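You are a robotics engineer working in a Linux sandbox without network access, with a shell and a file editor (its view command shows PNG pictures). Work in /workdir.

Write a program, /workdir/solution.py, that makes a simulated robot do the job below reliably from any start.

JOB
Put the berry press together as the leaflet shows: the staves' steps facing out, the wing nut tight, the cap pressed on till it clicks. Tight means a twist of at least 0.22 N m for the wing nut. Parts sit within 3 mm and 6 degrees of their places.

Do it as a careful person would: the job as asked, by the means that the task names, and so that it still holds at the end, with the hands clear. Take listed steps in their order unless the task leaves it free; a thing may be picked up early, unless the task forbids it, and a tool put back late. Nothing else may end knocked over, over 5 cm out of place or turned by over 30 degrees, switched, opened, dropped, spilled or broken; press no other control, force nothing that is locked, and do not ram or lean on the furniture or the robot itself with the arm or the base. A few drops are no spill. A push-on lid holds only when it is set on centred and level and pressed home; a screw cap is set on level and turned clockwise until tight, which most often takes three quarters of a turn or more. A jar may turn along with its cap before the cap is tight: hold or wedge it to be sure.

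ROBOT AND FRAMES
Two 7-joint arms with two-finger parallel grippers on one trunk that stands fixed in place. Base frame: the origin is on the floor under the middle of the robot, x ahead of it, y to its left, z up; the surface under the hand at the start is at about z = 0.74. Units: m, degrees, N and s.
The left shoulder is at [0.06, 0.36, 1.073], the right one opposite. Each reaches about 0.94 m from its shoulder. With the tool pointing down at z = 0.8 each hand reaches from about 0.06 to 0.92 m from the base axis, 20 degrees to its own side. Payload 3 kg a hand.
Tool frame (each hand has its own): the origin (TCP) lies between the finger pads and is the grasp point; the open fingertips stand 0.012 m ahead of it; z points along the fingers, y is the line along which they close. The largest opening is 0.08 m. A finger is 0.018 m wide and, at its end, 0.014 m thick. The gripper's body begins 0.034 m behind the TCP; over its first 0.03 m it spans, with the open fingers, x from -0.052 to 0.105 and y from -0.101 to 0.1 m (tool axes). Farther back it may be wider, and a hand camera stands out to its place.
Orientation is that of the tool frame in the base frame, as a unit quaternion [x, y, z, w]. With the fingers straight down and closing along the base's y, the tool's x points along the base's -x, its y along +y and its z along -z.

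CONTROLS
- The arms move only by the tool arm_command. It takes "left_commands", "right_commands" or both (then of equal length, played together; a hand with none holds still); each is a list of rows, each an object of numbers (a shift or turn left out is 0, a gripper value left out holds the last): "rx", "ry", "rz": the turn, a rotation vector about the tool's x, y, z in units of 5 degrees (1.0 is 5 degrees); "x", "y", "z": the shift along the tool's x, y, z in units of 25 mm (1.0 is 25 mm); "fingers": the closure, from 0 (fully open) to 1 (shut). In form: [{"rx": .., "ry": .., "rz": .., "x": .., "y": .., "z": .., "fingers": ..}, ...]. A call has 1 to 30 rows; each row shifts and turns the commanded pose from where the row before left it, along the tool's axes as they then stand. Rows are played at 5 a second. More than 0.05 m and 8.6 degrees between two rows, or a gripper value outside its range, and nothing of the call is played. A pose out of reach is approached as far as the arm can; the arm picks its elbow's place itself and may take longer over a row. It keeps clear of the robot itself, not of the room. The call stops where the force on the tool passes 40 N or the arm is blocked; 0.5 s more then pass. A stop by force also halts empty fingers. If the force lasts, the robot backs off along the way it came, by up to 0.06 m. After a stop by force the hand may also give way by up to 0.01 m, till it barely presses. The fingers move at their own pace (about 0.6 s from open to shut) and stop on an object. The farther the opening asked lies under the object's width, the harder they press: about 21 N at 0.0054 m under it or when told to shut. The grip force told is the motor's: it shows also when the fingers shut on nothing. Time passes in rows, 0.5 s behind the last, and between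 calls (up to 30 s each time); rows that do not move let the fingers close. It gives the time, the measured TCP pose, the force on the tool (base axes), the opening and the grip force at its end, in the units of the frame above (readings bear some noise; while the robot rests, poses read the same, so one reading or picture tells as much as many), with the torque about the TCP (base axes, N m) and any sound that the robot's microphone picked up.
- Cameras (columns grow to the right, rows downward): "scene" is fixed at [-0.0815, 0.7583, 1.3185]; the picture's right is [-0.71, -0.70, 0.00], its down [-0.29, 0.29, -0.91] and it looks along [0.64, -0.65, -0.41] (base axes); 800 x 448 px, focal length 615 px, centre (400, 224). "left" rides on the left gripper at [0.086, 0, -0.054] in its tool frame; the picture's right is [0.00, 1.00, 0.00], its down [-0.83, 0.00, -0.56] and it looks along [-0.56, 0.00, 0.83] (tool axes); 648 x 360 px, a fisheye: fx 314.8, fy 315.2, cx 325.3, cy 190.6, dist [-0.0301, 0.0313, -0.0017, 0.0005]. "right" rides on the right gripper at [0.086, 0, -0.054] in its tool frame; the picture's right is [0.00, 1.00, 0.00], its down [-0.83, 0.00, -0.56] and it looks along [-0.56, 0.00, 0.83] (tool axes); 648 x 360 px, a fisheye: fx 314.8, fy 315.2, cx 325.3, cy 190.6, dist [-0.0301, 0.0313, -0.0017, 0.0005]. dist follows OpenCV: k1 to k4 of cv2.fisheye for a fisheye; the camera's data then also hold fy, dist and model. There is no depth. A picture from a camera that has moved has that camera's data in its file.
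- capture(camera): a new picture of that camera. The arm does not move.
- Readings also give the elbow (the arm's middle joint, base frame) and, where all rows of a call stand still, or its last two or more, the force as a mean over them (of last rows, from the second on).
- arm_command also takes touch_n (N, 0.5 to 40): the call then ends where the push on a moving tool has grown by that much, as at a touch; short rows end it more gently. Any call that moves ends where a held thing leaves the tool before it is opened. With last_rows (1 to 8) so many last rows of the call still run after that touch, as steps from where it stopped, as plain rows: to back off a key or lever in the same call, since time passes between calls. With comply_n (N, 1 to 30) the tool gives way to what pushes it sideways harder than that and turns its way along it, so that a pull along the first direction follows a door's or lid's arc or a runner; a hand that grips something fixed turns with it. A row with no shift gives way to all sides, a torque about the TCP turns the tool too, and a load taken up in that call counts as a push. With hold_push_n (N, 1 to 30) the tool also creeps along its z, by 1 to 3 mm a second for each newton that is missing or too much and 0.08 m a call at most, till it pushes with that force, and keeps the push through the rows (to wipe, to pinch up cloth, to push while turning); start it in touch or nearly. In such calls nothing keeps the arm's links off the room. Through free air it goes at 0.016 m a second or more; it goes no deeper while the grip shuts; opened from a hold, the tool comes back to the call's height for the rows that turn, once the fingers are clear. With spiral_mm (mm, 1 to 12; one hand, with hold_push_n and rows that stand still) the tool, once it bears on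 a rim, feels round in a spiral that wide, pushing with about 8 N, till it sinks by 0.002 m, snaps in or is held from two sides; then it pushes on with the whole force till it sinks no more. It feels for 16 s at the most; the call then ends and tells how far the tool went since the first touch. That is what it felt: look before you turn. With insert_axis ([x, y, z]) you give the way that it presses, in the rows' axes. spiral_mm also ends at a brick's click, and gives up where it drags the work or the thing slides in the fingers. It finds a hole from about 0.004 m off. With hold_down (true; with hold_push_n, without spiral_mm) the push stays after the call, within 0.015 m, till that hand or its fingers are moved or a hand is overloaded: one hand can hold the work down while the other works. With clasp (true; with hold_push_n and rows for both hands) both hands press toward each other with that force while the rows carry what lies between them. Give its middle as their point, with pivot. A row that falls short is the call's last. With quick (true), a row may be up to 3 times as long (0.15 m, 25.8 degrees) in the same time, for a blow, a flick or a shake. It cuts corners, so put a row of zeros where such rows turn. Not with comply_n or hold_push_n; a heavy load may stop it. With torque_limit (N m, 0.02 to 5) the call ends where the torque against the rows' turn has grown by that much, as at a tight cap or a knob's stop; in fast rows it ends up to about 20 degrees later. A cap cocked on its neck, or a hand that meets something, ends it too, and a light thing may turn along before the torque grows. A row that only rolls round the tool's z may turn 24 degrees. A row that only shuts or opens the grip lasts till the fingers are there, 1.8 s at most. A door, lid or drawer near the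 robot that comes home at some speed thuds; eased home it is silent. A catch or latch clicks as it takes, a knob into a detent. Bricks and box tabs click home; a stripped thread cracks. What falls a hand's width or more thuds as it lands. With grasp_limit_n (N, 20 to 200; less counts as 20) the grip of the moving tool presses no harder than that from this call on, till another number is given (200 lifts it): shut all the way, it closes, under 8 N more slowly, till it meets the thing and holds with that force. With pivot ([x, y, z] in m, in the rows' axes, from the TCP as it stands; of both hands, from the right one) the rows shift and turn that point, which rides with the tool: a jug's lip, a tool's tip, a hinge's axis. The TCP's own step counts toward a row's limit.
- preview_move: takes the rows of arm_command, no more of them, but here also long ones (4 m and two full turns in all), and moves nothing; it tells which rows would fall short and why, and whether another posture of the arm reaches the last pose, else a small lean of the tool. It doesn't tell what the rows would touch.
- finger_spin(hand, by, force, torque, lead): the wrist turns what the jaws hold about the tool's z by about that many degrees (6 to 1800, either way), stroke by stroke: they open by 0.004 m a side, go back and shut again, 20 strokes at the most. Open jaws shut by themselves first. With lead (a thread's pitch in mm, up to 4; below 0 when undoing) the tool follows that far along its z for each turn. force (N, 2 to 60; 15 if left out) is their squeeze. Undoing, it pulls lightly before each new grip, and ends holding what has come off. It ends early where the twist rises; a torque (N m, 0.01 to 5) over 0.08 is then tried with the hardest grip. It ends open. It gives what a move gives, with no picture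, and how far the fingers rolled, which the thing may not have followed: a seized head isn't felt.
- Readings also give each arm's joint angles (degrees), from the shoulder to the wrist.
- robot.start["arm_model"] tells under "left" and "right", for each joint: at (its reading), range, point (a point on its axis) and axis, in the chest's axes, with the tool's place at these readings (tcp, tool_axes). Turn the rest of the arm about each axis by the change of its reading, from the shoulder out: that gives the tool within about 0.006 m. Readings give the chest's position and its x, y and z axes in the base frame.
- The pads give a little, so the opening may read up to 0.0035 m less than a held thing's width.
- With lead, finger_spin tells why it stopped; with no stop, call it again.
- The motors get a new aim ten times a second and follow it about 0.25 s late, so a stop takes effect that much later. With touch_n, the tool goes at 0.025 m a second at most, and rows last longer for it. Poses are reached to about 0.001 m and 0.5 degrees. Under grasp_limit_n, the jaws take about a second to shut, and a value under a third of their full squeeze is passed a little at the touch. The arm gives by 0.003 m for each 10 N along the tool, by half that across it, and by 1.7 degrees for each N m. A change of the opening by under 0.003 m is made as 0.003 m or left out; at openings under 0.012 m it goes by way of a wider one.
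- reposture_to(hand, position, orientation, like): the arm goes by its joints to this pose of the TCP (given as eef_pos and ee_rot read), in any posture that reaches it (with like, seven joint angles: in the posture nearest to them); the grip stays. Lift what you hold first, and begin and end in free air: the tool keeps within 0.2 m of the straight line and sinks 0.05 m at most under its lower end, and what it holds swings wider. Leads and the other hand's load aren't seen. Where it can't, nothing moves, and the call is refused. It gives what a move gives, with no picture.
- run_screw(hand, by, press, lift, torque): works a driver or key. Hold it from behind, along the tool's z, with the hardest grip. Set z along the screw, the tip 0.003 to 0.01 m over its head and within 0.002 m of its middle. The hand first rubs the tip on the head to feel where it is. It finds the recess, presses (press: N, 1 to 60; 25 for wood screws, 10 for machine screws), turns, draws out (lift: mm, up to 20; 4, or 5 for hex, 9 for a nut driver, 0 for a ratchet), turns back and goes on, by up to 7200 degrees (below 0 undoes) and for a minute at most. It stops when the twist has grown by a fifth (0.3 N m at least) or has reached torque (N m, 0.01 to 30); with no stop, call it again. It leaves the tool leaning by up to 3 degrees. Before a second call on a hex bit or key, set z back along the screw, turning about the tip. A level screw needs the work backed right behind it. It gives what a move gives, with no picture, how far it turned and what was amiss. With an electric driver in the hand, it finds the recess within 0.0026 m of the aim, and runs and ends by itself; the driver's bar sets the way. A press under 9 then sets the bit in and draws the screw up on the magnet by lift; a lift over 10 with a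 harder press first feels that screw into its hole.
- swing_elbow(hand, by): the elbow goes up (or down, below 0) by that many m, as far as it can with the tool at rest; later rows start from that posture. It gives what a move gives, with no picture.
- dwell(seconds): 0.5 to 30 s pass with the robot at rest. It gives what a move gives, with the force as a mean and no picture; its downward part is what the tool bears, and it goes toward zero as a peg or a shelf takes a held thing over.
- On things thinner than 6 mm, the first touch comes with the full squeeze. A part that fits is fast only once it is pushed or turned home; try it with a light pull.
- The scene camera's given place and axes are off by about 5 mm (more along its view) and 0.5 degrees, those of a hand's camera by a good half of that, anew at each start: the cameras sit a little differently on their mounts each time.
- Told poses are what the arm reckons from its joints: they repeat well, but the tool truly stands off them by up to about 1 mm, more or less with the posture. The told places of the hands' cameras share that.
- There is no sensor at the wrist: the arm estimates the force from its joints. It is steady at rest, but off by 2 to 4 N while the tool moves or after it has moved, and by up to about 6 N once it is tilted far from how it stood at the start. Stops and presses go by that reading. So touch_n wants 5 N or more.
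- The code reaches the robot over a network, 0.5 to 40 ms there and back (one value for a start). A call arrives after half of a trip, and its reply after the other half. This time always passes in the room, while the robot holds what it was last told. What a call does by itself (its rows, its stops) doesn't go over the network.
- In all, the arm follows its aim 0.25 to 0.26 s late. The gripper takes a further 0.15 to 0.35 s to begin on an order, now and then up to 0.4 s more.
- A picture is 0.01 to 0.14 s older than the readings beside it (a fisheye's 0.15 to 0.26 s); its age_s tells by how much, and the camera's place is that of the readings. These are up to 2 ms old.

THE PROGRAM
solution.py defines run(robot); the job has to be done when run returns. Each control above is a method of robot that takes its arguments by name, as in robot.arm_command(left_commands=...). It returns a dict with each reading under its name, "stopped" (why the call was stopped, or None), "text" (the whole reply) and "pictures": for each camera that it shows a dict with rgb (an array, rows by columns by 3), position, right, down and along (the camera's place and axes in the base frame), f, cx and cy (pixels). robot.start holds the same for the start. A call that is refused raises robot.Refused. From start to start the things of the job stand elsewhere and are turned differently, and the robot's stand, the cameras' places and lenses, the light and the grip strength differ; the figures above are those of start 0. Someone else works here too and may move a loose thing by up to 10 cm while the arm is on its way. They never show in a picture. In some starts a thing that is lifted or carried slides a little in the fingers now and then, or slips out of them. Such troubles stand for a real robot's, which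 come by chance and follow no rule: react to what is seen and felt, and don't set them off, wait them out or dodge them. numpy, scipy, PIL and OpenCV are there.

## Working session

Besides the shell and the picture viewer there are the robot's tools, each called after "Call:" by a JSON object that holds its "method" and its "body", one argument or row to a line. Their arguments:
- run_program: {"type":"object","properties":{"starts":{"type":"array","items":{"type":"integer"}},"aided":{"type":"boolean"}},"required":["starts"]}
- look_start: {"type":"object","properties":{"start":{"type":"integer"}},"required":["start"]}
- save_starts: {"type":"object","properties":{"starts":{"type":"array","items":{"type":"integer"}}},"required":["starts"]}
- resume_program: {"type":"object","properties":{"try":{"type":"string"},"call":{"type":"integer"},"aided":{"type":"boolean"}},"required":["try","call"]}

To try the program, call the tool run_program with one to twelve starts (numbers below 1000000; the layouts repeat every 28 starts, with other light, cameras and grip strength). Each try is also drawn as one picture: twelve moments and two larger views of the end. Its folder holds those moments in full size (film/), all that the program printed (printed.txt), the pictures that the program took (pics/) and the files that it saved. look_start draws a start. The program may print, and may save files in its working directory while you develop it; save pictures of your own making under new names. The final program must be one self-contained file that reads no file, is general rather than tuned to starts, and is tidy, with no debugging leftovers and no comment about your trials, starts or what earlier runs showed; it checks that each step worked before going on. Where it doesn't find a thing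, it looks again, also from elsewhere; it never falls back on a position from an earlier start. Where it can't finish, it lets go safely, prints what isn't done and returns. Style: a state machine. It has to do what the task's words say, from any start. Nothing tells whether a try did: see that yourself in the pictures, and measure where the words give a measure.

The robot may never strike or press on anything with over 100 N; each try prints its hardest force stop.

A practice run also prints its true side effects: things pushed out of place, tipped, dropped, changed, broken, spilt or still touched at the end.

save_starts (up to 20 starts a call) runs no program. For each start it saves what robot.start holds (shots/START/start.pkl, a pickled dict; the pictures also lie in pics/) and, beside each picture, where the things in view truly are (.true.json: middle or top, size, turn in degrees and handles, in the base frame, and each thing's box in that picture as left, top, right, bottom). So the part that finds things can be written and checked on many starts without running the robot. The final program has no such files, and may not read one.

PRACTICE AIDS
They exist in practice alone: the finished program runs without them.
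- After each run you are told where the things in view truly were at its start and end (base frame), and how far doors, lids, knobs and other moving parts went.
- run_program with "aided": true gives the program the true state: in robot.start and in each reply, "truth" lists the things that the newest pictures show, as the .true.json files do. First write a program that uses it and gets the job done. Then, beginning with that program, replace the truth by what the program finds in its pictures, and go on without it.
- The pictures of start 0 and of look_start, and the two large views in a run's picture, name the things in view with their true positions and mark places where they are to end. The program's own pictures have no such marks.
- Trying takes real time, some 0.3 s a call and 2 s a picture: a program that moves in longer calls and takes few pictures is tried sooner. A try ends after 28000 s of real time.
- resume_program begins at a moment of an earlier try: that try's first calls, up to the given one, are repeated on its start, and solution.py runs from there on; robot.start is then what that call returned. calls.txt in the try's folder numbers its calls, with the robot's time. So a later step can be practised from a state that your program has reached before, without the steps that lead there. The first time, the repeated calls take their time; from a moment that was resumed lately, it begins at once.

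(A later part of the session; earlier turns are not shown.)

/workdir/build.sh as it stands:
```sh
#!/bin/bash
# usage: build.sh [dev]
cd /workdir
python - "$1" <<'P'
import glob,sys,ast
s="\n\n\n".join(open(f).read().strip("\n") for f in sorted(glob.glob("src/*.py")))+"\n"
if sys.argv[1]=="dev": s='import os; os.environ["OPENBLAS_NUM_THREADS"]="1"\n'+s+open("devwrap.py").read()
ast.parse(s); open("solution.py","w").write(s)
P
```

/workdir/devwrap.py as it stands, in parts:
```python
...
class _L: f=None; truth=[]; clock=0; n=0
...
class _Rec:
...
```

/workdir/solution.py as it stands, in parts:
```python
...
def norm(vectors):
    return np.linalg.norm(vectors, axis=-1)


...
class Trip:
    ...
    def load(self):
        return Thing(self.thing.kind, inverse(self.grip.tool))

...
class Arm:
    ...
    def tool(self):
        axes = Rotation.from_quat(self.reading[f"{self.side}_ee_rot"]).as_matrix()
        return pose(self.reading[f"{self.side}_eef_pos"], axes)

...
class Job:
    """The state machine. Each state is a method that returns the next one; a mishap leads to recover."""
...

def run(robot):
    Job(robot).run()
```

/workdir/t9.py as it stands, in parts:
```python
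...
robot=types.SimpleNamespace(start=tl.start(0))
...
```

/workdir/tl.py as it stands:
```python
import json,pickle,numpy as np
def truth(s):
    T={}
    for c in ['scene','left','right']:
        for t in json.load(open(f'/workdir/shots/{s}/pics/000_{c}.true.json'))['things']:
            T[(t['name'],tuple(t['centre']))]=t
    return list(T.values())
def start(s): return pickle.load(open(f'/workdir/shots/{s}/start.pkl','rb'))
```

View /workdir/o.png

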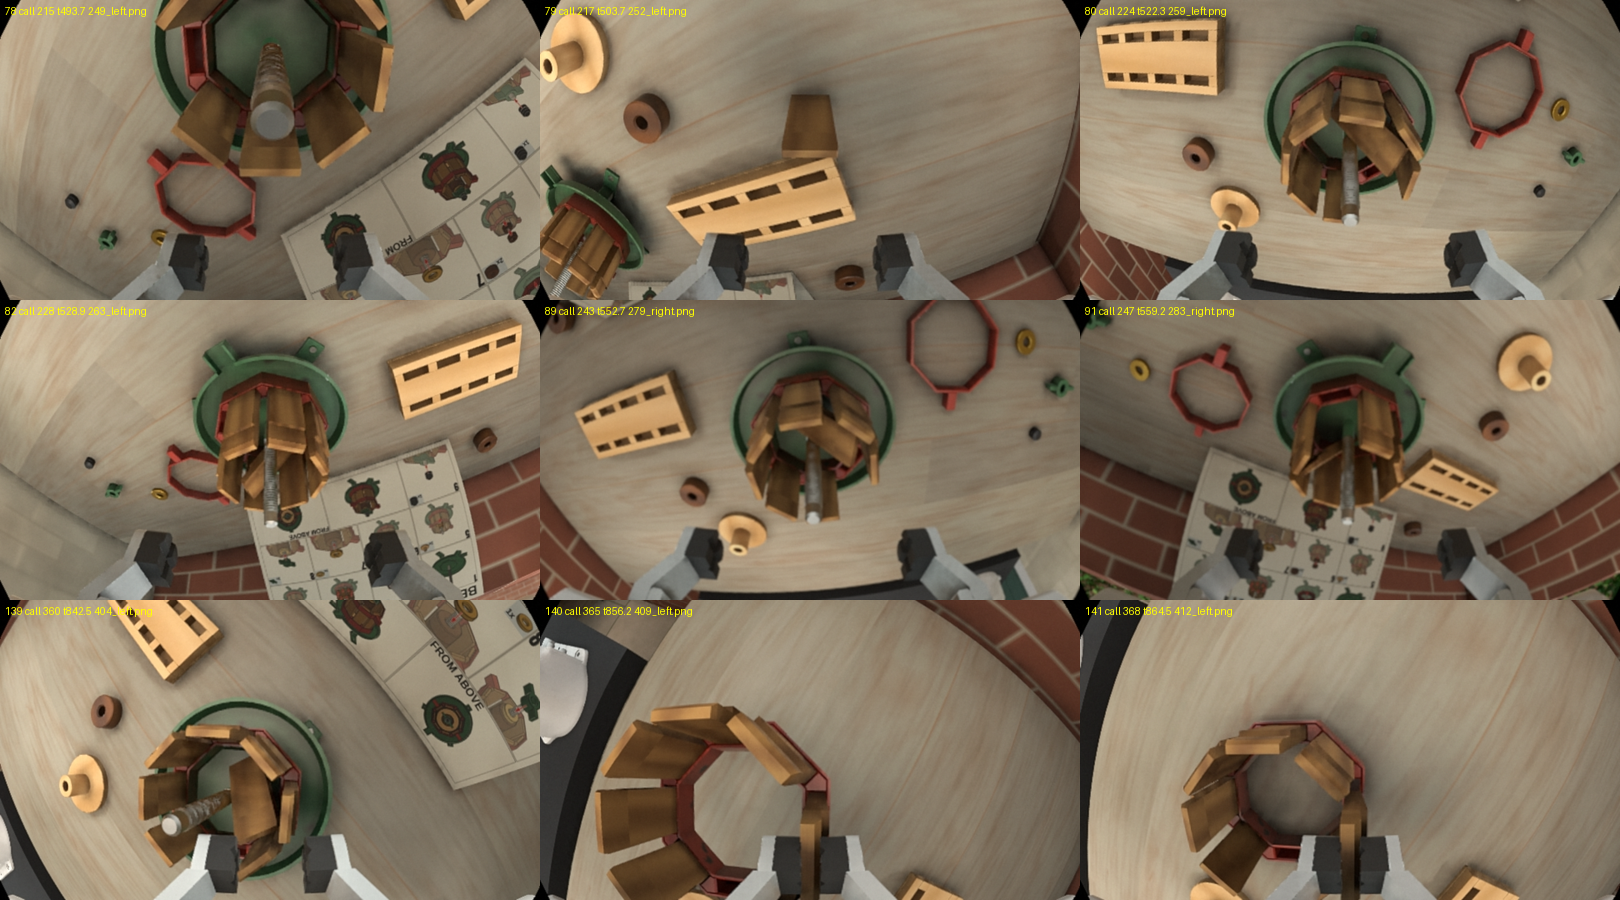

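```bash
cd /workdir; cat src/i_arm.py src/g_room.py; sed -n 1,108p src/d_kinds.py
```

```text
# ---------------------------------------------------------------- moving an arm

ROW_KEYS = ("x", "y", "z", "rx", "ry", "rz")
MOST_ROWS = 30
TOUCH_N = 8


class Mishap(Exception):
    """A step didn't go as planned."""


class Slip(Mishap):
    """The fingers lost what they held."""


class Arm:
    """One arm with its camera. Aim is the pose that it was last told to take."""

    def __init__(self, robot, side):
        self.robot, self.side, self.reading = robot, side, robot.start
        chest = pose(robot.start["chest position"], np.transpose(robot.start["chest axes"]))
        self.chain, self.camera = Chain(robot.start["arm_model"][side], chest), Camera()
        self.sign = np.sign(self.chain.shoulder[1])
        self.home = pose((0.36, 0.42 * self.sign, 1.12), DOWN)
        self.home_joints = self.chain.reach(self.home[None])[0][0]
        self.aim, self.holding = self.tool, False

    @property
    def tool(self):
        axes = Rotation.from_quat(self.reading[f"{self.side}_ee_rot"]).as_matrix()
        return pose(self.reading[f"{self.side}_eef_pos"], axes)

    @property
    def joints(self):
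        return np.array(self.reading[f"{self.side}_joint angles"])

    @property
    def opening(self):
        return self.reading[f"{self.side}_opening"]

    def look(self):
        picture = self.robot.capture(camera=self.side)["pictures"][self.side]
        return View(picture, self.camera, self.tool, self.opening)

    def play(self, poses, opening=None, rest=0, **stop_at):
        """Takes the tool through the poses and rests some rows. Returns whether it was stopped as asked."""
        rows = []
        for where in poses:
            for part_way in path_between(self.aim, where, step=0.049, degrees=8.4):
                step = inverse(self.aim) @ part_way
                shift, spin = step[:3, 3].round(4), Rotation.from_matrix(step[:3, :3]).as_rotvec(degrees=True).round(2)
                self.aim = self.aim @ twist(np.r_[shift, np.radians(spin)])
                rows.append(dict(zip(ROW_KEYS, np.r_[shift / (25 * MM), spin / 5].tolist())))
        rows += [{"x": 0.0} for _ in range(rest)]
        if opening is not None:
            rows[0]["fingers"] = float(1 - opening / FULL_OPENING)
        aim = self.aim
        for first in range(0, len(rows), MOST_ROWS):
            self.aim = self.tool
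            self.reading = self.robot.arm_command(**{f"{self.side}_commands": rows[first:first + MOST_ROWS]}, **stop_at)
            self.aim, why = self.tool, self.reading["stopped"]
            if why and "left the tool" in why:
                self.holding = False
                raise Slip("the part slipped out of the fingers")
            if why and ("blocked" in why or not stop_at):
                raise Mishap(why)
            if why:
                return True
        if not stop_at and (norm(self.tool[:3, 3] - aim[:3, 3]) > 10 * MM or angle_between(self.tool, aim) > 4):
            raise Mishap("the arm fell short of its aim")
        self.aim = aim
        return False

    def set_fingers(self, opening):
        self.play([], opening, rest=1)
        self.holding = self.holding and opening == 0

    def settle(self):
        """After a stop the aim is known only roughly; a free tool shows where it is."""
        if norm(self.tool[:3, 3] - self.aim[:3, 3]) > MM or angle_between(self.tool, self.aim) > 0.5:
            self.aim = self.tool

    def travel(self, end, room, opening, load=None, over=0.0):
        """Goes by a clear way to a place over the end pose; empty fingers take the opening once they are lifted."""
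        self.settle()
        route = find_route(self.chain, self.joints, self.tool, end, room, max(opening, self.opening), load, over)
        if route is None:
            raise Mishap("there is no clear way")
        self.play(route[0], rest=2)
        self.settle()
        if load is None and abs(self.opening - opening) > 3 * MM:
            self.set_fingers(opening)

    def rise(self, height, lead=0.0):
        """Draws back along the fingers by the lead, and goes up."""
        entry = backed(self.aim, lead)
        self.play([*path_between(self.aim, entry, step=0.012), *path_between(entry, raised(entry, height), step=0.02)],
                  rest=2)

    def feel_down(self, end, step=0.02, lead=0.0):
        """Lines up over the end pose and goes down to it or to a touch. Returns by how much it stopped short."""
        entry = backed(end, lead)
        over = raised(entry, max(0.0, self.aim[2, 3] - entry[2, 3]))
        poses = [*path_between(self.aim, over, step=0.01, degrees=3), over, *path_between(over, entry, step=step),
                 *path_between(entry, end, step=step)]
        self.play(poses, rest=2, touch_n=TOUCH_N)
        return self.tool[2, 3] - end[2, 3]

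    def drag(self, shift):
        """Presses on what lies just under the fingertips, slides it along by the shift and lifts off."""
        self.feel_down(raised(self.aim, -10 * MM), step=1.5 * MM)
        pressed = raised(self.aim, -1.5 * MM)
        self.play([pressed, *path_between(pressed, shifted(pressed, shift), step=6 * MM)], rest=1)
        self.back_off(0.0, 50 * MM)

    def back_off(self, inward, upward):
        """Draws the hand toward the shoulder and up, as far as nothing is in the way."""
        shift = inward * unit((self.chain.shoulder - self.aim[:3, 3]) * (1, 1, 0)) + upward * UP
        self.play(path_between(self.aim, shifted(self.aim, shift), step=0.02), rest=2, touch_n=2 * TOUCH_N)
        self.aim = self.tool

    def twist(self, poses, torque):
        """Rolls through the poses. Returns whether what the fingers hold stalled them, or they slid off it."""
        try:
            return self.play(poses, torque_limit=torque)
        except Slip:
            return True

    def park(self, room):
        """Goes home, clear of the bench, and brings the elbow back up."""
        if norm(self.tool[:3, 3] - self.home[:3, 3]) > 0.01:
            self.travel(self.home, room, FULL_OPENING)
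        if abs(self.joints - self.home_joints).max() > 15:
            self.reading = self.robot.reposture_to(
                hand=self.side, position=self.home[:3, 3].tolist(),
                orientation=Rotation.from_matrix(DOWN).as_quat().tolist(), like=self.home_joints.tolist())
            self.aim = self.home

    def within_reach(self, where):
        """The pose, drawn toward the shoulder as far as it has to be."""
        toward = unit((self.chain.shoulder - where[:3, 3]) * (1, 1, 0))
        poses = np.array([shifted(where, toward * way) for way in np.arange(0, 0.3, 0.02)])
        return poses[np.argmax(self.chain.strain(poses) < 4)]

    def yaw_near(self, yaw):
        """The upright tool's yaw, within half a turn of the given one."""
        return yaw + wrap(spin_between(pose(axes=DOWN), self.tool) - yaw)

    def middle_yaw(self, point):
        """The yaw of the tool at a point that leaves the wrist free to roll either way."""
        yaws = np.arange(-180, 180, 5)
        joints = self.chain.reach(np.array([pose(point, tool_axes(yaw)) for yaw in yaws]))[0]
        return yaws[abs(joints[:, 6] - self.chain.limits[6].mean()).argmin()]

# ---------------------------------------------------------------- keeping clear

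FULL_OPENING = 80 * MM
TIGHTEST = 2.2 * MM  # the least room that is planned for
SCRAPING = 0.5 * MM  # the least room that is put up with
OVER_LOOSE = TABLE_Z + STAVE.shape.corners[:, 2].max()


def hand_boxes(opening):
    """The hand's half at y > 0 as boxes (low corner, high corner) in the tool frame; the fingertip comes first."""
    jaw = opening / 2 / MM
    return np.array([
        [(-9, jaw, -8), (9, jaw + 14, 12)],
        [(-10, jaw + 2, -16), (10, jaw + 21, -8)],
        [(-12, jaw, -35), (12, jaw + 27, -16)],
        [(-16, -1, -40), (16, 101, -34.5)],
        [(-21, -1, -95), (21, 102, -40)],
        [(-52, -1, -80), (-20, 18, -45)],
        [(20, -1, -125), (70, 22, -64)],
        [(70, -1, -100), (96, 30, -48)],
        [(96, -1, -100), (107, 30, -56)],
        [(-52, -1, -240), (52, 52, -95)],
        [(-75, -1, -180), (75, 75, -120)]]) * MM


class Room:
    """The things that the hand, its load and the arm have to keep clear of."""

    AMPLE = 25 * MM

    def __init__(self, things):
        self.points = np.concatenate([np.empty((0, 3)), *(apply(thing.where, thing.kind.cloud) for thing in things)])
        self.berths = np.concatenate([[], *(np.full(len(thing.kind.cloud), thing.kind.berth) for thing in things)])
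        self.tree = cKDTree(self.points)

    def gap_to(self, where, boxes, near, mirrored=False):
        local = apply(inverse(where), self.points[near])
        if mirrored:
            local[:, 1] = abs(local[:, 1])
        close = box_gaps(local, np.array([[boxes[:, 0].min(0), boxes[:, 1].max(0)]])) < self.AMPLE + self.berths[near]
        return (box_gaps(local[close], boxes) - self.berths[near][close]).min(initial=self.AMPLE)

    def clearance(self, tools, opening, load=None, floor=TABLE_Z):
        """The room left round the hand at each tool pose. The load is a thing whose pose is given in the tool frame."""
        places, boxes = tools[:, :3, 3], hand_boxes(opening)
        near = np.flatnonzero(box_gaps(self.points, np.array([[places.min(0), places.max(0) + 0.1 * UP]])) < 0.22)
        gaps = np.array([self.gap_to(tool, boxes, near, mirrored=True) for tool in tools] if len(near) else self.AMPLE)
        if load is not None:
            gaps = np.minimum(gaps, [self.gap_to(tool @ load.where, load.kind.shape.bounds, near) for tool in tools])
            gaps = np.minimum(gaps, places[:, 2] + (tools[:, 2, :3] @ load.corners.T).min(1) - floor)
        slopes = np.column_stack([tools[:, 2, 0], -abs(tools[:, 2, 1]), tools[:, 2, 2]])[:, None]
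        heights = places[:, 2:] + np.minimum(slopes * boxes[:, 0], slopes * boxes[:, 1]).sum(2) - floor
        if floor == TABLE_Z:
            heights[:, 0] = np.where(heights[:, 0] > 0.7 * MM, self.AMPLE, 0)
        return np.minimum(gaps, heights.min(1))

    def clears_arm(self, chain, postures):
        """Whether the forearm, which bulges inward toward the wrist, is clear in all the postures."""
        _, joints, axes = chain.forward(postures)
        forearm, inward = np.linspace(joints[:, 3], joints[:, 4], 7), -np.sign(chain.shoulder[1]) * axes[:, 5]
        links = np.concatenate([forearm, forearm[3:] + 0.08 * inward]).reshape(-1, 3)
        return min(self.tree.query(links, distance_upper_bound=0.1)[0].min(), links[:, 2].min() - TABLE_Z) > 0.072


def column(tool, rises):
    return np.array([raised(tool, rise) for rise in rises])


def arcs(start, end, winding):
    """Ways from one pose to another: straight first, then bowed upward, drawn toward the robot, the tool righted."""
    line = np.concatenate([start[None], path_between(start, end, winding)])
    yield line
    line = np.concatenate([start[None], path_between(start, end, winding, int(1.5 * len(line)) + 8)])
    swell = np.sin(np.linspace(0, np.pi, len(line)))[:, None]
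    righting = np.cross(line[:, :3, 2], -UP)
    for back, right, rise in itertools.product((0, 0.1, 0.2), (0, 1), (0, 0.04, 0.08, 0.14)):
        if norm(righting).max() > 0.3 or not right:
            way = line.copy()
            way[:, :3, 3] += swell * (-back, 0, 0) + swell * (2 - swell) * rise * UP
            way[:, :3, :3] = Rotation.from_rotvec(right * swell * righting).as_matrix() @ line[:, :3, :3]
            yield way


def find_route(chain, joints, start, end, room, opening, load=None, over=0.0, slack=0.0):
    """Poses up and across to a clear place over the end, and the posture at the end itself; None if there is no way.

    That place is at least so far over the end, and the joints keep so much slack. The way across stays over the
    tallest of the loose parts, since these may have been moved.
    """
    winding = chain.winding(joints, start, end)
    columns = [column(start, np.arange(0, 0.25, 0.008)), column(end, np.arange(over, 0.25, 0.008))]
    gaps = [room.clearance(poses, opening, load, OVER_LOOSE) for poses in columns]
    for wanted in (18 * MM, 7 * MM):
        first, last = (poses[np.argmax(gap >= wanted + 2 * MM)] for poses, gap in zip(columns, gaps))
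        up, down = path_between(start, first, step=0.03), path_between(last, end, step=0.03)
        for across in arcs(first, last, winding):
            if any(room.clearance(poses, opening, load, OVER_LOOSE).min() < wanted for poses in (across[::3], across)):
                continue
            postures, misses = (v[0] for v in chain.follow(joints[None], np.concatenate([up, across, down])[None]))
            least = min(slack, chain.slack(joints) - 1)
            if misses.max() < MM and chain.slack(postures).min() > least and room.clears_arm(chain, postures):
                return np.concatenate([up, across]), postures[-1]
    return None

# ---------------------------------------------------------------- what there is

GREY, BLACK, RED, WOOD, WALNUT, BRASS, GREEN = range(7)

# Each colour is a line from lit to shaded, and a width, in (log R/G, log G/B, log G) against the bench's colour.
PALETTE = np.array([
    [(0.00, 0.00, 0.60), (0.01, 0.01, -0.45), (0.040, 0.035, 0.15)],
    [(-0.06, -0.11, -0.55), (-0.02, -0.07, -1.90), (0.035, 0.035, 0.15)],
    [(0.45, 0.00, -0.50), (1.20, 0.10, -2.20), (0.110, 0.055, 0.40)],
    [(0.11, 0.18, 0.35), (0.27, 0.35, -0.70), (0.035, 0.050, 0.30)],
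    [(0.17, 0.01, -0.40), (0.31, 0.21, -1.20), (0.040, 0.045, 0.30)],
    [(0.06, 0.45, 0.40), (0.20, 0.65, -0.40), (0.060, 0.075, 0.40)],
    [(-0.24, 0.08, 0.00), (-0.60, 0.35, -1.30), (0.080, 0.060, 0.40)]], np.float32)


class Kind:
    """A sort of thing. It looks the same fold times round its z, and also upside down if it is reversible.

    Each of its rests is a way to lie on the bench: a turn about its z, then a tilt about y.
    """

    def __init__(self, name, colour, faces, fold=1, reversible=False, rests=((0, 0),)):
        self.name, self.colour, self.fold, self.reversible = name, colour, fold, reversible
        self.shape = Shape(faces)
        self.rests = [turn("y", tilt) @ turn("z", spin) for spin, tilt in rests]
        self.skin, self.skin_normals = self.shape.skin(160)
        self.core, shell = (np.random.default_rng(0).permutation(self.skin + depth * MM * self.skin_normals)
                            for depth in (-1.5, 8))
        self.shell = shell[cKDTree(self.shape.skin(2000)[0]).query(shell)[0] > 6 * MM]
        self.anchor = self.core[norm(self.core - self.core.mean(0)).argmin()]
        spacing = max(6 * MM, self.shape.radius / 35)
        self.cloud, self.berth = self.shape.cloud(spacing), spacing - 6 * MM

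    def resting(self, axes, x=0.0, y=0.0):
        """The pose on the bench with these axes and the middle over (x, y)."""
        middle = axes @ self.shape.middle
        return pose((x - middle[0], y - middle[1], TABLE_Z - (self.shape.corners @ axes[2]).min()), axes)

    def half_turn(self, axis):
        return pose(self.shape.middle, turn(axis, 180)) @ pose(-self.shape.middle)


class Thing:
    def __init__(self, kind, where):
        self.kind, self.where = kind, where
        self.shown = self.agreement = self.evidence = 0.0

    @property
    def middle(self):
        return apply(self.where, self.kind.shape.middle)

    @property
    def upright(self):
        return tilt_of(self.where) < 15 or (self.kind.reversible and tilt_of(self.where) > 165)

    @property
    def on_bench(self):
        """Whether it lies on the bench in one of its kind's ways."""
        return (abs(self.corners[:, 2].min() - TABLE_Z) < 0.1 * MM
                and any(norm(self.where[2, :3] - rest[2]) < 0.01 for rest in self.kind.rests))

    @property
    def corners(self):
        return apply(self.where, self.kind.shape.corners)


def without(things, thing):
    return [other for other in things if other is not thing]


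def tube(inner, outer, height, sides=32):
    return lathe([(inner, 0), (outer, 0), (outer, height), (inner, height)], sides)


BASE = Kind("base", GREEN,
            lathe([(0, 31), (89.5, 31), (96.3, 49.3), (92, 49.3), (88.4, 35), (0, 35)], 48)
            + lathe([(0, 35.1), (46, 35.1), (46, 39.6), (43, 43), (0, 43)], 8)
            + lathe([(0, 43.1), (6.8, 43.1), (6.8, 178), (4.6, 182.4), (0, 182.4)], 16)
            + turned(prism([(-14, 32), (14, 32), (14, 35), (-14, 35)], 93, 123) + box(11.5, 14, 95, 123, 35.1, 46)
                     + box(-14, -11.5, 95, 123, 35.1, 46), 90)
            + turned(box(70, 110, -11.5, 11.5, 0, 6), 0, 120, 240))
RACK = Kind("rack", WOOD, box(-47.5, 47.5, -105, 105, 0, 24), fold=2)
LEAFLET = Kind("leaflet", GREY, prism([(0, 4.7), (2, 1), (230, 1), (230, 260), (149, 266.4)], -210, 210))
WALLS = Kind("walls", RED, box(392, 500, -730, 730, 0, 260) + box(-500, 500, 728, 830, 0, 260)
             + box(-500, 500, -830, -725, 0, 800))
PAD = Kind("finger pad", BLACK, box(-9.1, 9.1, 0, 9.2, -6.6, 8.1))
FINGER = Kind("finger", GREY, box(-11, 11, -2.5, 16, -9, 10) + box(-12, 12, 5, 30, -36, -6))

RING = Kind("socket ring", RED,
            lathe([(46.5, 0), (64.5, 0), (64.5, 24), (62.6, 24), (61.5, 4), (49.5, 4), (48.6, 24), (46.5, 24)], 8),
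            fold=8, rests=((0, 0), (0, 180), (0, 90)))
STAVE = Kind("stave", WOOD,
             prism([(-5.5, 0), (5.5, 0), (5.5, 74), (2, 74), (2, 90), (-0.5, 95), (-5.5, 95)], -17.1, 17.1),
             rests=((0, 0), (0, 90), (180, 90), (90, 90), (270, 90)))
HOOP = Kind("top hoop", RED, tube(59.4, 62.5, 18, 8) + turned(box(62.6, 87.3, -7, 7, 1, 17.2), 0, 180),
            fold=2, reversible=True)
PLATE = Kind("pressing plate", WOOD, lathe([(7.6, 0), (45, 0), (45, 12), (16, 12), (16, 52), (7.6, 52)], 32),
             fold=24, rests=((0, 0), (0, 126), (0, 180)))
SPACER = Kind("spacer", WALNUT, tube(7.5, 24, 24), fold=24, reversible=True, rests=((0, 0), (0, 90)))
WASHER = Kind("washer", BRASS, tube(8.5, 19, 8), fold=24, reversible=True)
NUT = Kind("wing nut", GREEN, tube(7.4, 15.8, 20) + turned(box(14, 34, -4, 4, 7, 19), 0, 180),
           fold=2, rests=((0, 0), (0, 180), (90, 90)))
CAP = Kind("cap", BLACK, lathe([(0, 0), (11, 0), (11, 14), (7, 18), (0, 18)]),
           fold=24, rests=((0, 0), (0, 180), (0, 90)))

LEAFLET_ORDER = [RING] + [STAVE] * 8 + [HOOP, PLATE, SPACER, SPACER, WASHER, NUT, CAP]
```

```bash
cd /workdir; cat src/f_find.py; grep -n "^def \|^class \|^    def \|^[A-Z_]* = " src/e_view.py | cut -c1-170; cat lib.py; cat sab2.py | head -40; sed -n 215,226p runs/041_start215/calls.txt
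```

```text
# ---------------------------------------------------------------- finding things

DOUBTED, BELIEVED, SURE = 0.3, 0.42, 0.62  # degrees of agreement with the views
LEAST_EVIDENCE = 60


def colour_labels(view, rays, known):
    """The likeliest colour at each pixel. The rack is paler than the staves, and counts as bench where it is known."""
    labels = view.colours.argmax(0).astype(np.uint8)
    blocks = first_hit([thing for thing in known if thing.kind is RACK], view.where[:3, 3], rays) < np.inf
    if blocks.any():
        rack = cv2.resize(blocks.reshape(view.size[::-1] // view.COARSE).astype(np.uint8), tuple(view.size)) > 0
        warmth = cv2.GaussianBlur(np.log(view.image[..., 0] + 10) - np.log(view.image[..., 2] + 10), (0, 0), 1)
        labels[rack & (labels == WOOD) & (warmth < np.percentile(warmth[rack], 30) + 0.1)] = GREY
    return labels


class Hull:
    """A grid of cells over a region, with how well the views agree that each is filled with each colour."""

    STEP = 4 * MM

    def __init__(self, views, known, low, high):
        xs, ys, zs = (np.arange(a + self.STEP / 2, b, self.STEP) for a, b in zip(low, high))
        self.low = np.array(low) - self.STEP
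        self.fill = np.zeros((len(PALETTE), len(xs) + 2, len(ys) + 2, len(zs) + 2), np.uint8)
        sights = []
        for view in views:
            eye, rays = view.where[:3, 3], view.coarse_rays()
            depth = first_hit([*known, *view.fingers], eye, rays)
            landing = eye[0] + rays[:, 0] * (TABLE_Z - eye[2]) / np.minimum(rays[:, 2], -0.01)
            depth[landing < low[0]] = 0  # what lies past the bench's near edge may have any colour
            depth = ndimage.minimum_filter(depth.reshape(view.size[::-1] // view.COARSE), 2)
            sights.append((view, colour_labels(view, rays, known), depth))
        level = np.stack(np.meshgrid(xs, ys, [0.0], indexing="ij"), -1).reshape(-1, 3)
        for k, z in enumerate(zs, 1):
            votes = np.zeros((len(PALETTE), len(level)), np.float32)
            for view, labels, depth in sights:
                cells = np.flatnonzero(votes[GREY] < 2)
                points = level[cells] + z * UP
                pixels = view.project(points)
                seen = view.inside(pixels, 1)
                column, row = np.round(pixels[seen]).astype(int).T
                clear = norm(points[seen] - view.where[:3, 3]) < depth[row // view.COARSE, column // view.COARSE]
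                votes[labels[row, column][clear], cells[seen][clear]] += 1
            total = votes.sum(0)
            fill = (votes - 0.3 * (total - votes) - 1.5 * votes[GREY]) / (total + 0.7) * (votes[GREY] < 2)
            self.fill[:, 1:-1, 1:-1, k] = 255 * np.clip(fill, 0, 1).reshape(-1, len(xs), len(ys))

    def read(self, colour, points):
        cells = np.moveaxis(np.floor((points - self.low) / self.STEP).astype(int), -1, 0)
        return self.fill[colour].ravel()[np.ravel_multi_index(cells, self.fill.shape[1:], "clip")] / 255

    def cells(self, colour):
        return self.low + (np.argwhere(self.fill[colour] > 60) + 0.5) * self.STEP

    def erase(self, thing):
        """Takes the cells that a thing explains out of the hull."""
        cells = self.cells(thing.kind.colour)
        explained = box_gaps(apply(inverse(thing.where), cells), thing.kind.shape.bounds) < 5.5 * MM
        self.fill[thing.kind.colour][tuple(((cells[explained] - self.low) / self.STEP).astype(int).T)] = 0

    def scores(self, kind, poses, count=None):
        """How well the kind at each pose fills the hull and leaves the space round it empty."""
        inner, outer = (self.read(kind.colour, apply_each(poses, points[:count])) for points in (kind.core, kind.shell))
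        return inner.mean(1) - 0.7 * outer.mean(1)

    def ranked(self, kind, poses):
        """The poses that score, the best first."""
        scores = np.concatenate([self.scores(kind, batch) for batch in np.array_split(poses, len(poses) // 2000 + 1)])
        return poses[np.argsort(-scores)[:np.count_nonzero(scores > 0.12)]]

    def placings(self, kind, axes, origins, most):
        """The few origins at which the kind, turned so, looks likeliest at a glance."""
        poses = np.tile(pose(axes=axes), (len(origins), 1, 1))
        poses[:, :3, 3] = origins
        return poses[np.argsort(-self.scores(kind, poses, 16))[:most]]

    def resting_guesses(self, kind):
        """Poses of the kind in each of its ways to rest on the bench."""
        cells, poses = self.cells(kind.colour), []
        step = min(15.0, np.degrees(5 * MM / kind.shape.radius))
        for rest in kind.rests:
            for yaw in np.arange(0, 360 / (kind.fold if abs(rest[2, 2]) > 0.99 else 1), step):
                axes = turn("z", yaw) @ rest
                origins, height = cells - axes @ kind.anchor, kind.resting(axes)[2, 3]
                origins = np.unique(origins[abs(origins[:, 2] - height) <= self.STEP] * (1, 1, 0), axis=0)
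                poses.append(self.placings(kind, axes, origins + height * UP, 150))
        return self.ranked(kind, np.concatenate(poses))

    def tumbled_guesses(self, kind, near=None):
        """Poses of the kind turned in any way, anywhere or near a point, each shaken till it fills the hull best."""
        cells, random = self.cells(kind.colour), np.random.default_rng(0)
        if near is not None:
            cells = cells[norm(cells - near) < kind.shape.radius]
        cells = cells[random.permutation(len(cells))[:500]]
        poses = self.ranked(kind, np.concatenate([self.placings(kind, axes, cells - axes @ kind.anchor, 4)
                                                  for axes in Rotation.random(1000, 0).as_matrix()]))[:150]
        for size in (1, 1, 0.6, 0.6, 0.4, 0.4) if len(poses) else ():
            shakes = [twist(size * spread((3, 3, 3), (7, 7, 7)) * random.normal(size=6)) for _ in range(24)]
            shaken = poses[:, None] @ pose(kind.shape.middle) @ [np.eye(4), *shakes] @ pose(-kind.shape.middle)
            poses = np.array([batch[self.scores(kind, batch).argmax()] for batch in shaken])
        return self.ranked(kind, poses)


def look_alikes(thing):
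    """The thing, and its half turns that are easily mistaken for it."""
    axes = {STAVE: "xyz", RING: "x", NUT: "x", CAP: "x"}.get(thing.kind, "")
    twins = [Thing(thing.kind, thing.where @ thing.kind.half_turn(axis)) for axis in axes]
    return [thing] + [twin for twin in twins if twin.on_bench or not thing.on_bench]


def distinct(kind, guesses, most):
    """The first few guesses that differ clearly, and the first for each way to rest."""
    chosen = []
    for guess in (Thing(kind, where) for where in guesses[:400]):
        new_rest = guess.on_bench and all(norm(thing.where[2, :3] - guess.where[2, :3]) > 0.1 for thing in chosen)
        if new_rest or (len(chosen) < most
                        and all(cKDTree(thing.corners).query(guess.corners)[0].max() > 6 * MM for thing in chosen)):
            chosen.append(guess)
    return chosen


def nearest_views(point, views, count=9):
    showing = [view for view in views if view.inside(view.project(point))]
    return sorted(showing, key=lambda view: norm(view.where[:3, 3] - point))[:count]


def overlap(thing, other):
    """Whether two things of a kind take up the same room."""
    core = apply(inverse(other.where) @ thing.where, thing.kind.core)
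    return other.kind is thing.kind and (box_gaps(core, thing.kind.shape.bounds) == 0).mean() > 0.2


def best_resting(guesses, views, others):
    """The best fit of a thing that rests on the bench. Where that is poor, it is sought more widely, at every yaw."""
    thing = rate(best_fit(guesses, views[:5], others, ON_BENCH), views, others)
    if DOUBTED / 2 < thing.agreement < SURE and thing.kind in LEAFLET_ORDER:
        yaws = range(0, 360 // (thing.kind.fold if thing.upright else 1), 20)
        spins = [pose(thing.middle, turn("z", yaw)) @ pose(-thing.middle) for yaw in yaws]
        rival = best_fit([Thing(thing.kind, spin @ thing.where) for spin in spins], views[:5], others, ON_BENCH,
                         reaches=(14, 10, *REACHES))
        thing = unless_beaten(thing, rate(rival, views, others))
    return thing


def best_tumbled(guesses, views, others):
    """The best fit of a thing that may lean on something. If it nearly rests on the bench, it probably does."""
    thing = best_fit(guesses, views[:5], others, ANYHOW, reaches=(9, 6, *REACHES))
    thing = best_fit(look_alikes(thing), views, others, ANYHOW)
    kind, axes = thing.kind, thing.where[:3, :3]
    for rest in kind.rests:
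        levelled = Rotation.from_rotvec(np.cross(axes @ rest[2], UP)).as_matrix() @ axes
        settled = Thing(kind, kind.resting(levelled, *thing.middle[:2]))
        if settled.on_bench and norm(settled.corners - thing.corners).max() < 3 * MM:
            return best_fit([settled], views, others, ON_BENCH)
    return thing


def find(kind, count, hull, views, known, resting=True, believed=BELIEVED):
    """Up to count things of a kind besides the known ones: either resting on the bench, or tumbled in any way."""
    guesses, found = hull.resting_guesses(kind) if resting else hull.tumbled_guesses(kind), []
    for _ in range(count + 10):
        if len(found) == count or not len(guesses):
            break
        middles = apply_each(guesses, kind.shape.middle[None])[:, 0]
        close = norm(middles - middles[0]) < max(0.45 * kind.shape.radius, 12 * MM)
        near, others = nearest_views(middles[0], views), [*known, *found]
        if resting:
            thing = best_resting(distinct(kind, guesses[close], 5), near, others)
            thing = best_fit(look_alikes(thing), near, others, ON_BENCH)
            if kind in LEAFLET_ORDER and BELIEVED / 2 < thing.agreement < SURE:
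                rivals = [thing, *distinct(kind, hull.tumbled_guesses(kind, thing.middle), 10)]
                thing = unless_beaten(thing, best_tumbled(rivals, near, others))
        else:
            thing = best_tumbled(distinct(kind, guesses[close], 10), near, others)
        guesses = guesses[~close]
        borne_out = thing.agreement > believed and thing.evidence > LEAST_EVIDENCE
        if borne_out and not any(overlap(thing, other) for other in others):
            found.append(thing)
            hull.erase(thing)
            guesses = guesses[hull.read(kind.colour, apply_each(guesses, kind.core[:20])).mean(1) > 0.15]
    return found


def find_leaflet(base, views):
    """The leaflet's board behind the base, found by its bright edge: first its foot, then its sides."""
    def contrast(poses, inner, outer):
        total = 0
        for view in views:
            pixels = [view.project(apply_each(poses, points * MM)) for points in (inner, outer)]
            step = (sample(view.image, pixels[0]) - sample(view.image, pixels[1])).mean(2)
            total = total + (np.clip(step, -10, 25) * view.inside(pixels[0])).sum(1)
        return poses[np.argmax(total)]

    foot = np.linspace((1, -130, 6.5), (1, 130, 6.5), 30)
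    where = contrast(np.array([base.where @ flat_pose(x, 0.03, 0, yaw) for x in np.arange(0.12, 0.3, 0.002)
                               for yaw in np.arange(-12, 12.1, 1)]), foot, foot - (6, 0, 0))
    sides = np.concatenate([np.linspace((5, y, 13.5), (140, y, 250), 20) for y in (-208, 208)])
    where = contrast(np.array([where @ pose((0, y, 0)) for y in np.arange(-0.2, 0.2, 0.002)]),
                     sides, sides * (1, 1.03, 1))
    return fit(Thing(LEAFLET, where), views, [base], spread((4, 4, 0), (0, 0, 1)), reaches=(4, 3, 2))

4:def each_finger(kind, tool, opening):
8:def sample(image, pixels):
13:class Camera:
16:    def __init__(self):
21:class View:
26:    def __init__(self, picture, camera, tool, opening):
42:    def where(self):
45:    def project(self, points, where=None):
52:    def coarse_rays(self):
61:    def inside(self, pixels, margin=5):
65:    def bench_tone(self, tones):
75:    def classify(tones, glare):
85:    def sees(self, points, things):
96:GRAZING = 0.08  # the two edges of a face that is seen more nearly edge-on look like one
99:class Outline:
102:    def __init__(self, view, thing, others):
122:    def measure(self, where, reach):
147:    def errors(self, where, camera=None, swell=0.0):
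153:    def matches(self):
159:def outlines(thing, views, others):
164:def improve(errors, guess, scale):
175:def spread(shift, degrees):
179:ON_BENCH = spread((8, 8, 0), (0, 0, 20))
180:ANYHOW = spread((6, 6, 6), (12, 12, 12))
181:REACHES = (6, 4, 2.5, 1.5)
184:def fit(thing, views, others, freedom, frame=None, reaches=REACHES):
190:    def moved(values):
195:    def errors(values):
211:def rate(thing, views, others):
232:def best_fit(guesses, views, others, freedom, frame=None, reaches=REACHES):
238:def unless_beaten(expected, rival):
244:def calibrate(camera, base, views):
249:    def poses(values):
252:    def errors(values):
exec(open('/workdir/cases.py').read())
import tl
np.set_printoptions(precision=1)
def truth_of(c,kind,near): return min([x for x in c.truth if x['name']==NAME[kind]],key=lambda x:norm(np.array(x['centre'])-near))
def true_thing(c,kind,near):
    x=truth_of(c,kind,near); R=turn('z',x['yaw'])
    return Thing(kind,pose(np.array(x['centre'])-R@kind.shape.middle,R))
def held_cases(runs,most=2):
    out=[]
    for run_ in runs:
        key=None
        for c in cases(run_):
            if c.state in('line_up','insert') and c.trip and c.trip['on_press']:
                k=tuple(c.trip['pick'][:3,3])
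                if k!=key: key=k; hold=c.trip['hold']; cnt=0
                cnt+=1
                if cnt<=most: c.hold=hold; c.kind=KIND[c.trip['kind']]; c.v=view_of(c); c.others=things_of(c); out.append(c)
    return out
def score(c,h):
    x=truth_of(c,h.kind,h.middle)
    e=(h.middle-x['centre'])*1000; ax=unit(c.tool[:3,0]*(1,1,0)); ay=np.cross(-UP,ax)
    return np.array([e@ax,e@ay,e[2],tilt_of(h.where) if tilt_of(h.where)<90 else 180-tilt_of(h.where),x['tilt'],wrap(yaw_of(h.where)-x['yaw'],360/h.kind.fold) if h.kind.fold<20 else 0])
def groups(A):
    G=[]
    for k,c in enumerate(A):
        if c.state in('locate','survey'):
            if k and A[k-1].state==c.state and len(G[-1])<18: G[-1].append(c)
            else: G.append([c])
    return G
def why_route(chain, joints, start, end, room, opening, load=None, over=0.0, slack=0.0):
    winding=chain.winding(joints,start,end); roll=joints[6]
    columns = [column(start, np.arange(0, 0.25, 0.008)), column(end, np.arange(over, 0.25, 0.008))]
    gaps = [room.clearance(poses, opening, load, OVER_LOOSE) for poses in columns]; out=[]
    for wanted in (18 * MM, 7 * MM):
        first, last = (poses[np.argmax(gap >= wanted + 2 * MM)] for poses, gap in zip(columns, gaps))
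        up, down = path_between(start, first, step=0.03), path_between(last, end, step=0.03)
        for across in arcs(first, last, winding):
            g=room.clearance(across, opening, load, OVER_LOOSE)
            if g.min()<wanted: out.append(f'gap{g.min()*1000:.0f}@{g.argmin()/len(g):.1f}'); continue
            postures, misses = (v[0] for v in chain.follow(joints[None], np.concatenate([up, across, down])[None])); s=chain.slack(postures)
            J=chain.forward(postures)[1]; links=np.linspace(J[:,3],J[:,4],5).reshape(-1,3)
            out.append(f'miss{misses.max()*1000:.0f} slack{s.min():.0f}@{s.argmin()/len(s):.1f}{postures[s.argmin()].astype(int) if s.min()<slack else ""} arm{room.tree.query(links)[0].min()*1000:.0f}/{(links[:,2].min()-TABLE_Z)*1000:.0f}')
    print('  w',winding,roll,'rises',(first[2,3]-start[2,3])*1000,(last[2,3]-end[2,3])*1000,len(out),'; '.join(out[:3]+out[8:11]+out[-2:]))

# ---- sabotage: open the fingers late in a carry
_carry=Job.carry
def carry(J):
    p=J.trip; k=p.thing.kind; _L.sab=getattr(_L,'sab',None) or dict(rng=np.random.default_rng(int(J.robot.start['left_eef_pos'][0]*1e4)+SEED),done={})
    S=_L.sab; key=(k.name,len(J.seated))
    if key not in S['done'] and p.goal.on_press:
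        S['done'][key]=1
        if S['rng'].random()<CHANCE.get(k,0):
            a=J.arm; a.settle(); r=find_route(a.chain,a.joints,a.tool,p.over_target,J.room,p.grip.width,p.load)[0]
            fine=np.concatenate([path_between(x,y,step=.049,degrees=8.4) for x,y in zip([a.aim,*r],r)])
            d=norm((fine[:,:3,3]-J.base.where[:3,3])[:,:2]); n=int(np.argmax(d<max(d[-1]+.002,S['rng'].uniform(.05,.16))))
            n=max(n-2,1); a.play(fine[:n]); aim=a.aim; rows=[]
            for w in fine[n:n+4]:
                st=inverse(aim)@w; aim=w; rows.append(dict(zip(ROW_KEYS,np.r_[st[:3,3]/.025,Rotation.from_matrix(st[:3,:3]).as_rotvec(degrees=True)/5].tolist())))
            rows[0]['fingers']=float(1-min(p.grip.width+.012,.08)/.08)
            a.reading=J.robot.arm_command(**{a.side+'_commands':rows})
            a.aim=a.tool; a.holding=False; _log('  SABOTAGE',k.name,n,a.tool[:3,3]*1000,a.reading.get('heard')); raise Slip('sabotage')
    return _carry(J)
Job.carry=carry
215 493.7 s capture
216 503.7 s arm_command
217 503.7 s capture
218 508.4 s arm_command
219 510.0 s arm_command
220 516.7 s arm_command
221 517.9 s arm_command
222 520.8 s arm_command
223 522.3 s arm_command
224 522.3 s capture
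225 525.6 s arm_command
226 525.6 s capture
```

Call:
{"method": "save_starts", "body": {
  "starts": [215]
}}

```text
shots/215: start.pkl, pics/000_scene.true.json, pics/000_right.true.json, pics/000_left.true.json
```

```bash
cd /workdir; cp -r src src_041; cp solution.py final_041.py; cat cases.py; cat t33.py; cat t34.py; cat ed.py
```

```text
import os; os.environ['OPENBLAS_NUM_THREADS']='1'
exec(open('/workdir/dev.py').read())
from PIL import Image
import types
def cases(run):
    out=[]; f=open(f'/workdir/runs/{run}/cases.pkl','rb')
    try:
        while True: out.append(types.SimpleNamespace(**pickle.load(f),run=run))
    except EOFError: pass
    files=sorted(glob.glob(f'/workdir/runs/{run}/pics/*_*.png'),key=lambda p:int(os.path.basename(p).split('_')[0])); files=[p for p in files if not os.path.basename(p).startswith('000')]
    for c,p in zip(out,files): c.file=p; assert c.side in p
    last={c.side:c.mount for c in out}
    for c in out:
        if c.state=='locate': c.mount=last[c.side]
    return out
def view_of(c):
    cam=Camera(); cam.mount=c.mount; cam.bench=c.bench
    return View(dict(c.pic,rgb=np.array(Image.open(c.file).convert('RGB'))),cam,c.tool,c.opening)
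def things_of(c): return [Thing(KIND[n],w) for n,w in c.fixed+c.seated+c.loose]
exec(open('t9.py').read().split("if __name__")[0])
def world(run,n):
    W=[[Thing(KIND[a],w) for a,w in x] for x in pickle.load(open(f'runs/{run}/world_{n:03d}.pkl','rb'))]
    J=Job(robot); J.base=W[0][0]; J.fixed,J.seated,J.loose=W; hard(J); return J
if __name__=='__main__':
    J=world(sys.argv[1],int(sys.argv[2])); t=[t for t in J.loose if t.kind.name==sys.argv[3]][0]
    for a in J.arms: print(a.side,a.chain.forward(HOME_JOINTS[None])[2][0,4:6].round(1).tolist())
    print({x.kind.name[:4]+str(i):round(h,1) for i,(x,h) in enumerate(J.hardness.items())})
    print('now',hardness(J.arms,t,J.things))
    for way in(J.to_press,J.to_bench):
        for p in way(t): print(way.__name__,desc(p),yaw_of(p.pick),bool(J.is_passable(p)))
    for l in (0,12,24):
      for yaw in range(0,360,30):
        T=pose(t.where[:3,3]+.014*UP,tool_axes(yaw,l)); print(l,yaw,f'{J.arms[1].chain.strain(T[None],LIFT)[0]:.1f}',f'{J.room.clearance(T[None],.056)[0]*1000:.0f}',f'{J.room.clearance(column(T,np.arange(.015,.16,.02)),.056).min()*1000:.0f}',end=' | ')
      print()
exec(open('t33.py').read().rsplit("if __name__",1)[0])
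J=world(sys.argv[1],int(sys.argv[2])); t0=time.time()
for i in range(int(sys.argv[3])): print(step(J),f'c{J.trip.cost:.1f}',round(time.time()-t0),flush=True)
def sub(p,a,b):
    p='/workdir/src/'+p+'.py'; s=open(p).read(); assert s.count(a)==1,(p,a,s.count(a)); open(p,'w').write(s.replace(a,b))
```

```bash
cd /workdir; cat t9.py; cat > res2.py <<'E'
# python res2.py START [extra.py] >> solution.py : resume anywhere, starting from locate
import sys,pickle
m=pickle.load(open(f'shots/{sys.argv[1]}/start.pkl','rb'))['arm_model']
print('\n_M=',repr(m))
print('''
def run(robot):
    _L.f=open('log.txt','w'); _L.cases=open('cases.pkl','wb')
    robot.start.setdefault('arm_model',_M); J=Job(_Rec(robot))
    J.arms.sort(key=lambda a:-norm(a.tool[:3,3]-a.home[:3,3])); J.arm=J.arms[0]
    if 'UNTIL' in globals():
        ch=J.choose
        def choose(): return J.finish if UNTIL(J) else ch()
        J.choose=choose
    J.run()
''')
E
./build.sh dev; python res2.py 215 >> solution.py; echo "UNTIL=lambda J: True" >> solution.py
```

```text
import os; os.environ['OPENBLAS_NUM_THREADS']='1'
exec(open('dev.py').read())
import tl,types
robot=types.SimpleNamespace(start=tl.start(0))
def settle(t):
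    k=t.kind; best=None
    for tw in same_poses(k):
        A=(t.where@tw)[:3,:3]
        for r in k.rests:
            a=np.arccos(np.clip(A[2]@r[2],-1,1))
            if best is None or a<best[0]-1e-6: best=(a,A,r)
    a,A,r=best; t.where=k.resting(Rotation.from_rotvec(unit(np.cross(A@r[2],UP))*a).as_matrix()@A,*t.middle[:2])
def desc(p):
    g=p.grip; t=p.thing
    if not p.goal: return f"{t.kind.name[:3]}-DRAG:{p.arm.side[0]} l{180-tilt_of(p.pick):.0f} {((p.target-t.where)[:2,3]*1000).round()}"
    return f"{t.kind.name[:3]}{'' if p.goal.on_press else '-STAGE%.0f'%tilt_of(p.target)}:{p.arm.side[0]} w{g.width*1000:.0f} l{180-tilt_of(g.tool):.0f} z{g.tool[2,3]*1000:.0f} c{p.cost:.1f}"
def hard(J):
    built=built_press(J.base); J.hardness={t:hardness(J.arms,t,[t,*J.fixed,*built[:last_step(t.kind)]]) for t in J.loose if t.kind in GRIPS}
def step(J):
    J.choose(); p=J.trip; t=p.thing; d=desc(p); J.loose.remove(t); t.where=p.target
    if p.goal and p.goal.on_press: J.seated.append(t); J.tried=[]
    else: J.loose.append(t); settle(t); hard(J)
    return d
def job(K):
    J=Job(robot); J.base=K[0]; J.fixed=K[:3]; J.loose=K[3:]; J.tight=True; return J
def dry(K,name,upto=0,brief=True):
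    J=job(K); t0=time.time(); hard(J); out=[]
    while len(J.wanting)>upto and J.trips<25:
        try: d=step(J)
        except Mishap as m: out.append(f'STUCK {m} {[(t.middle*1000).round() for t in J.loose if t.kind is J.wanting[0]]}'); break
        if not brief or '-' in d[:5] or (J.trip.cost>6 and d[:3]!='soc'): out.append(d)
    print(name,J.trips,'|'.join(out),round(time.time()-t0),flush=True); return J
def wld(s): return [Thing(KIND[n],w) for n,w in pickle.load(open(f'/workdir/world{s}.pkl','rb'))[1]]
if __name__=='__main__':
  for s in sys.argv[1:]: dry(wld(s),s)
```

Call:
{"method": "resume_program", "body": {
  "try": "runs/041_start215",
  "call": 222,
  "aided": true
}}

```text
start 215: the program ran to its end; ended at 2030 s after 841 calls; force stops 0; side effects: none; picture: runs/043_start215/film.png
truly, at the start (base frame, m): socket ring middle [0.403, -0.038, 0.752], turned 130.0 degrees; oak stave middle [0.602, 0.145, 0.787], turned 171.0 degrees; oak stave middle [0.62, 0.475, 0.787], turned 15.0 degrees; oak stave middle [0.563, 0.082, 0.787], turned -47.0 degrees; oak stave middle [0.639, 0.422, 0.787], turned -21.0 degrees; oak stave middle [0.8, 0.189, 0.787], turned 70.0 degrees; oak stave middle [0.763, 0.146, 0.787], turned -59.0 degrees; oak stave middle [0.56, -0.04, 0.787], turned 168.0 degrees; oak stave middle [0.623, 0.337, 0.787], turned -100.0 degrees; top hoop middle [0.756, -0.14, 0.749], turned -4.0 degrees; pressing plate middle [0.48, 0.214, 0.766], turned -11.0 degrees; spacer block middle [0.587, 0.262, 0.752], turned 70.0 degrees; spacer block middle [0.929, 0.381, 0.752], turned -57.0 degrees; thrust washer middle [0.759, -0.269, 0.744], turned 87.0 degrees; wing nut middle [0.69, -0.36, 0.75], turned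 88.0 degrees; spindle cap middle [0.603, -0.327, 0.749], turned 69.0 degrees
truly, at the end (base frame, m): socket ring middle [0.68, 0.05, 0.787], turned -180.0 degrees; oak stave middle [0.624, 0.05, 0.827], turned -180.0 degrees; oak stave middle [0.719, 0.089, 0.826], turned 45.0 degrees; oak stave middle [0.72, 0.009, 0.827], turned -45.0 degrees; oak stave middle [0.701, 0.037, 0.823], turned -105.0 degrees; oak stave middle [0.64, 0.089, 0.827], turned 135.0 degrees; oak stave middle [0.68, -0.006, 0.827], turned -90.0 degrees; oak stave middle [0.679, 0.106, 0.826], turned 90.0 degrees; oak stave middle [0.735, 0.051, 0.827], turned 0.0 degrees; top hoop middle [0.756, -0.14, 0.749], turned -4.0 degrees; pressing plate middle [0.48, 0.214, 0.766], turned -11.0 degrees; spacer block middle [0.587, 0.262, 0.752], turned 70.0 degrees; spacer block middle [0.929, 0.381, 0.752], turned -57.0 degrees; thrust washer middle [0.759, -0.269, 0.744], turned 87.0 degrees; wing nut middle [0.69, -0.36, 0.75], turned 88.0 degrees; spindle cap middle [0.603, -0.327, 0.749], turned 69.0 degrees
locate: the base isn't seen
locate: the base isn't seen clearly
locate: the base isn't seen
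locate: the base isn't seen clearly
locate: the base isn't seen clearly
locate: the base isn't seen
locate: the base isn't seen clearly
locate: the base isn't seen clearly
locate: the base isn't seen
locate: the base isn't seen clearly
locate: the base isn't seen clearly
locate: the base isn't seen
locate: the base isn't seen clearly
locate: the base isn't seen clearly
locate: the base isn't seen
locate: the base isn't seen clearly
locate: the base isn't seen clearly
locate: the base isn't seen
locate: the base isn't seen clearly
locate: the base isn't seen clearly
locate: the base isn't seen
locate: the base isn't seen clearly
locate: the base isn't seen clearly
locate: the base isn't seen
locate: the base isn't seen clearly
NOT DONE: socket ring not on, stave not on, stave not on, stave not on, stave not on, stave not on, stave not on, stave not on, stave not on, top hoop not on, pressing plate not on, spacer not on, spacer not on, washer not on, wing nut not on, cap not on, wing nut not tight, cap not clicked home
```

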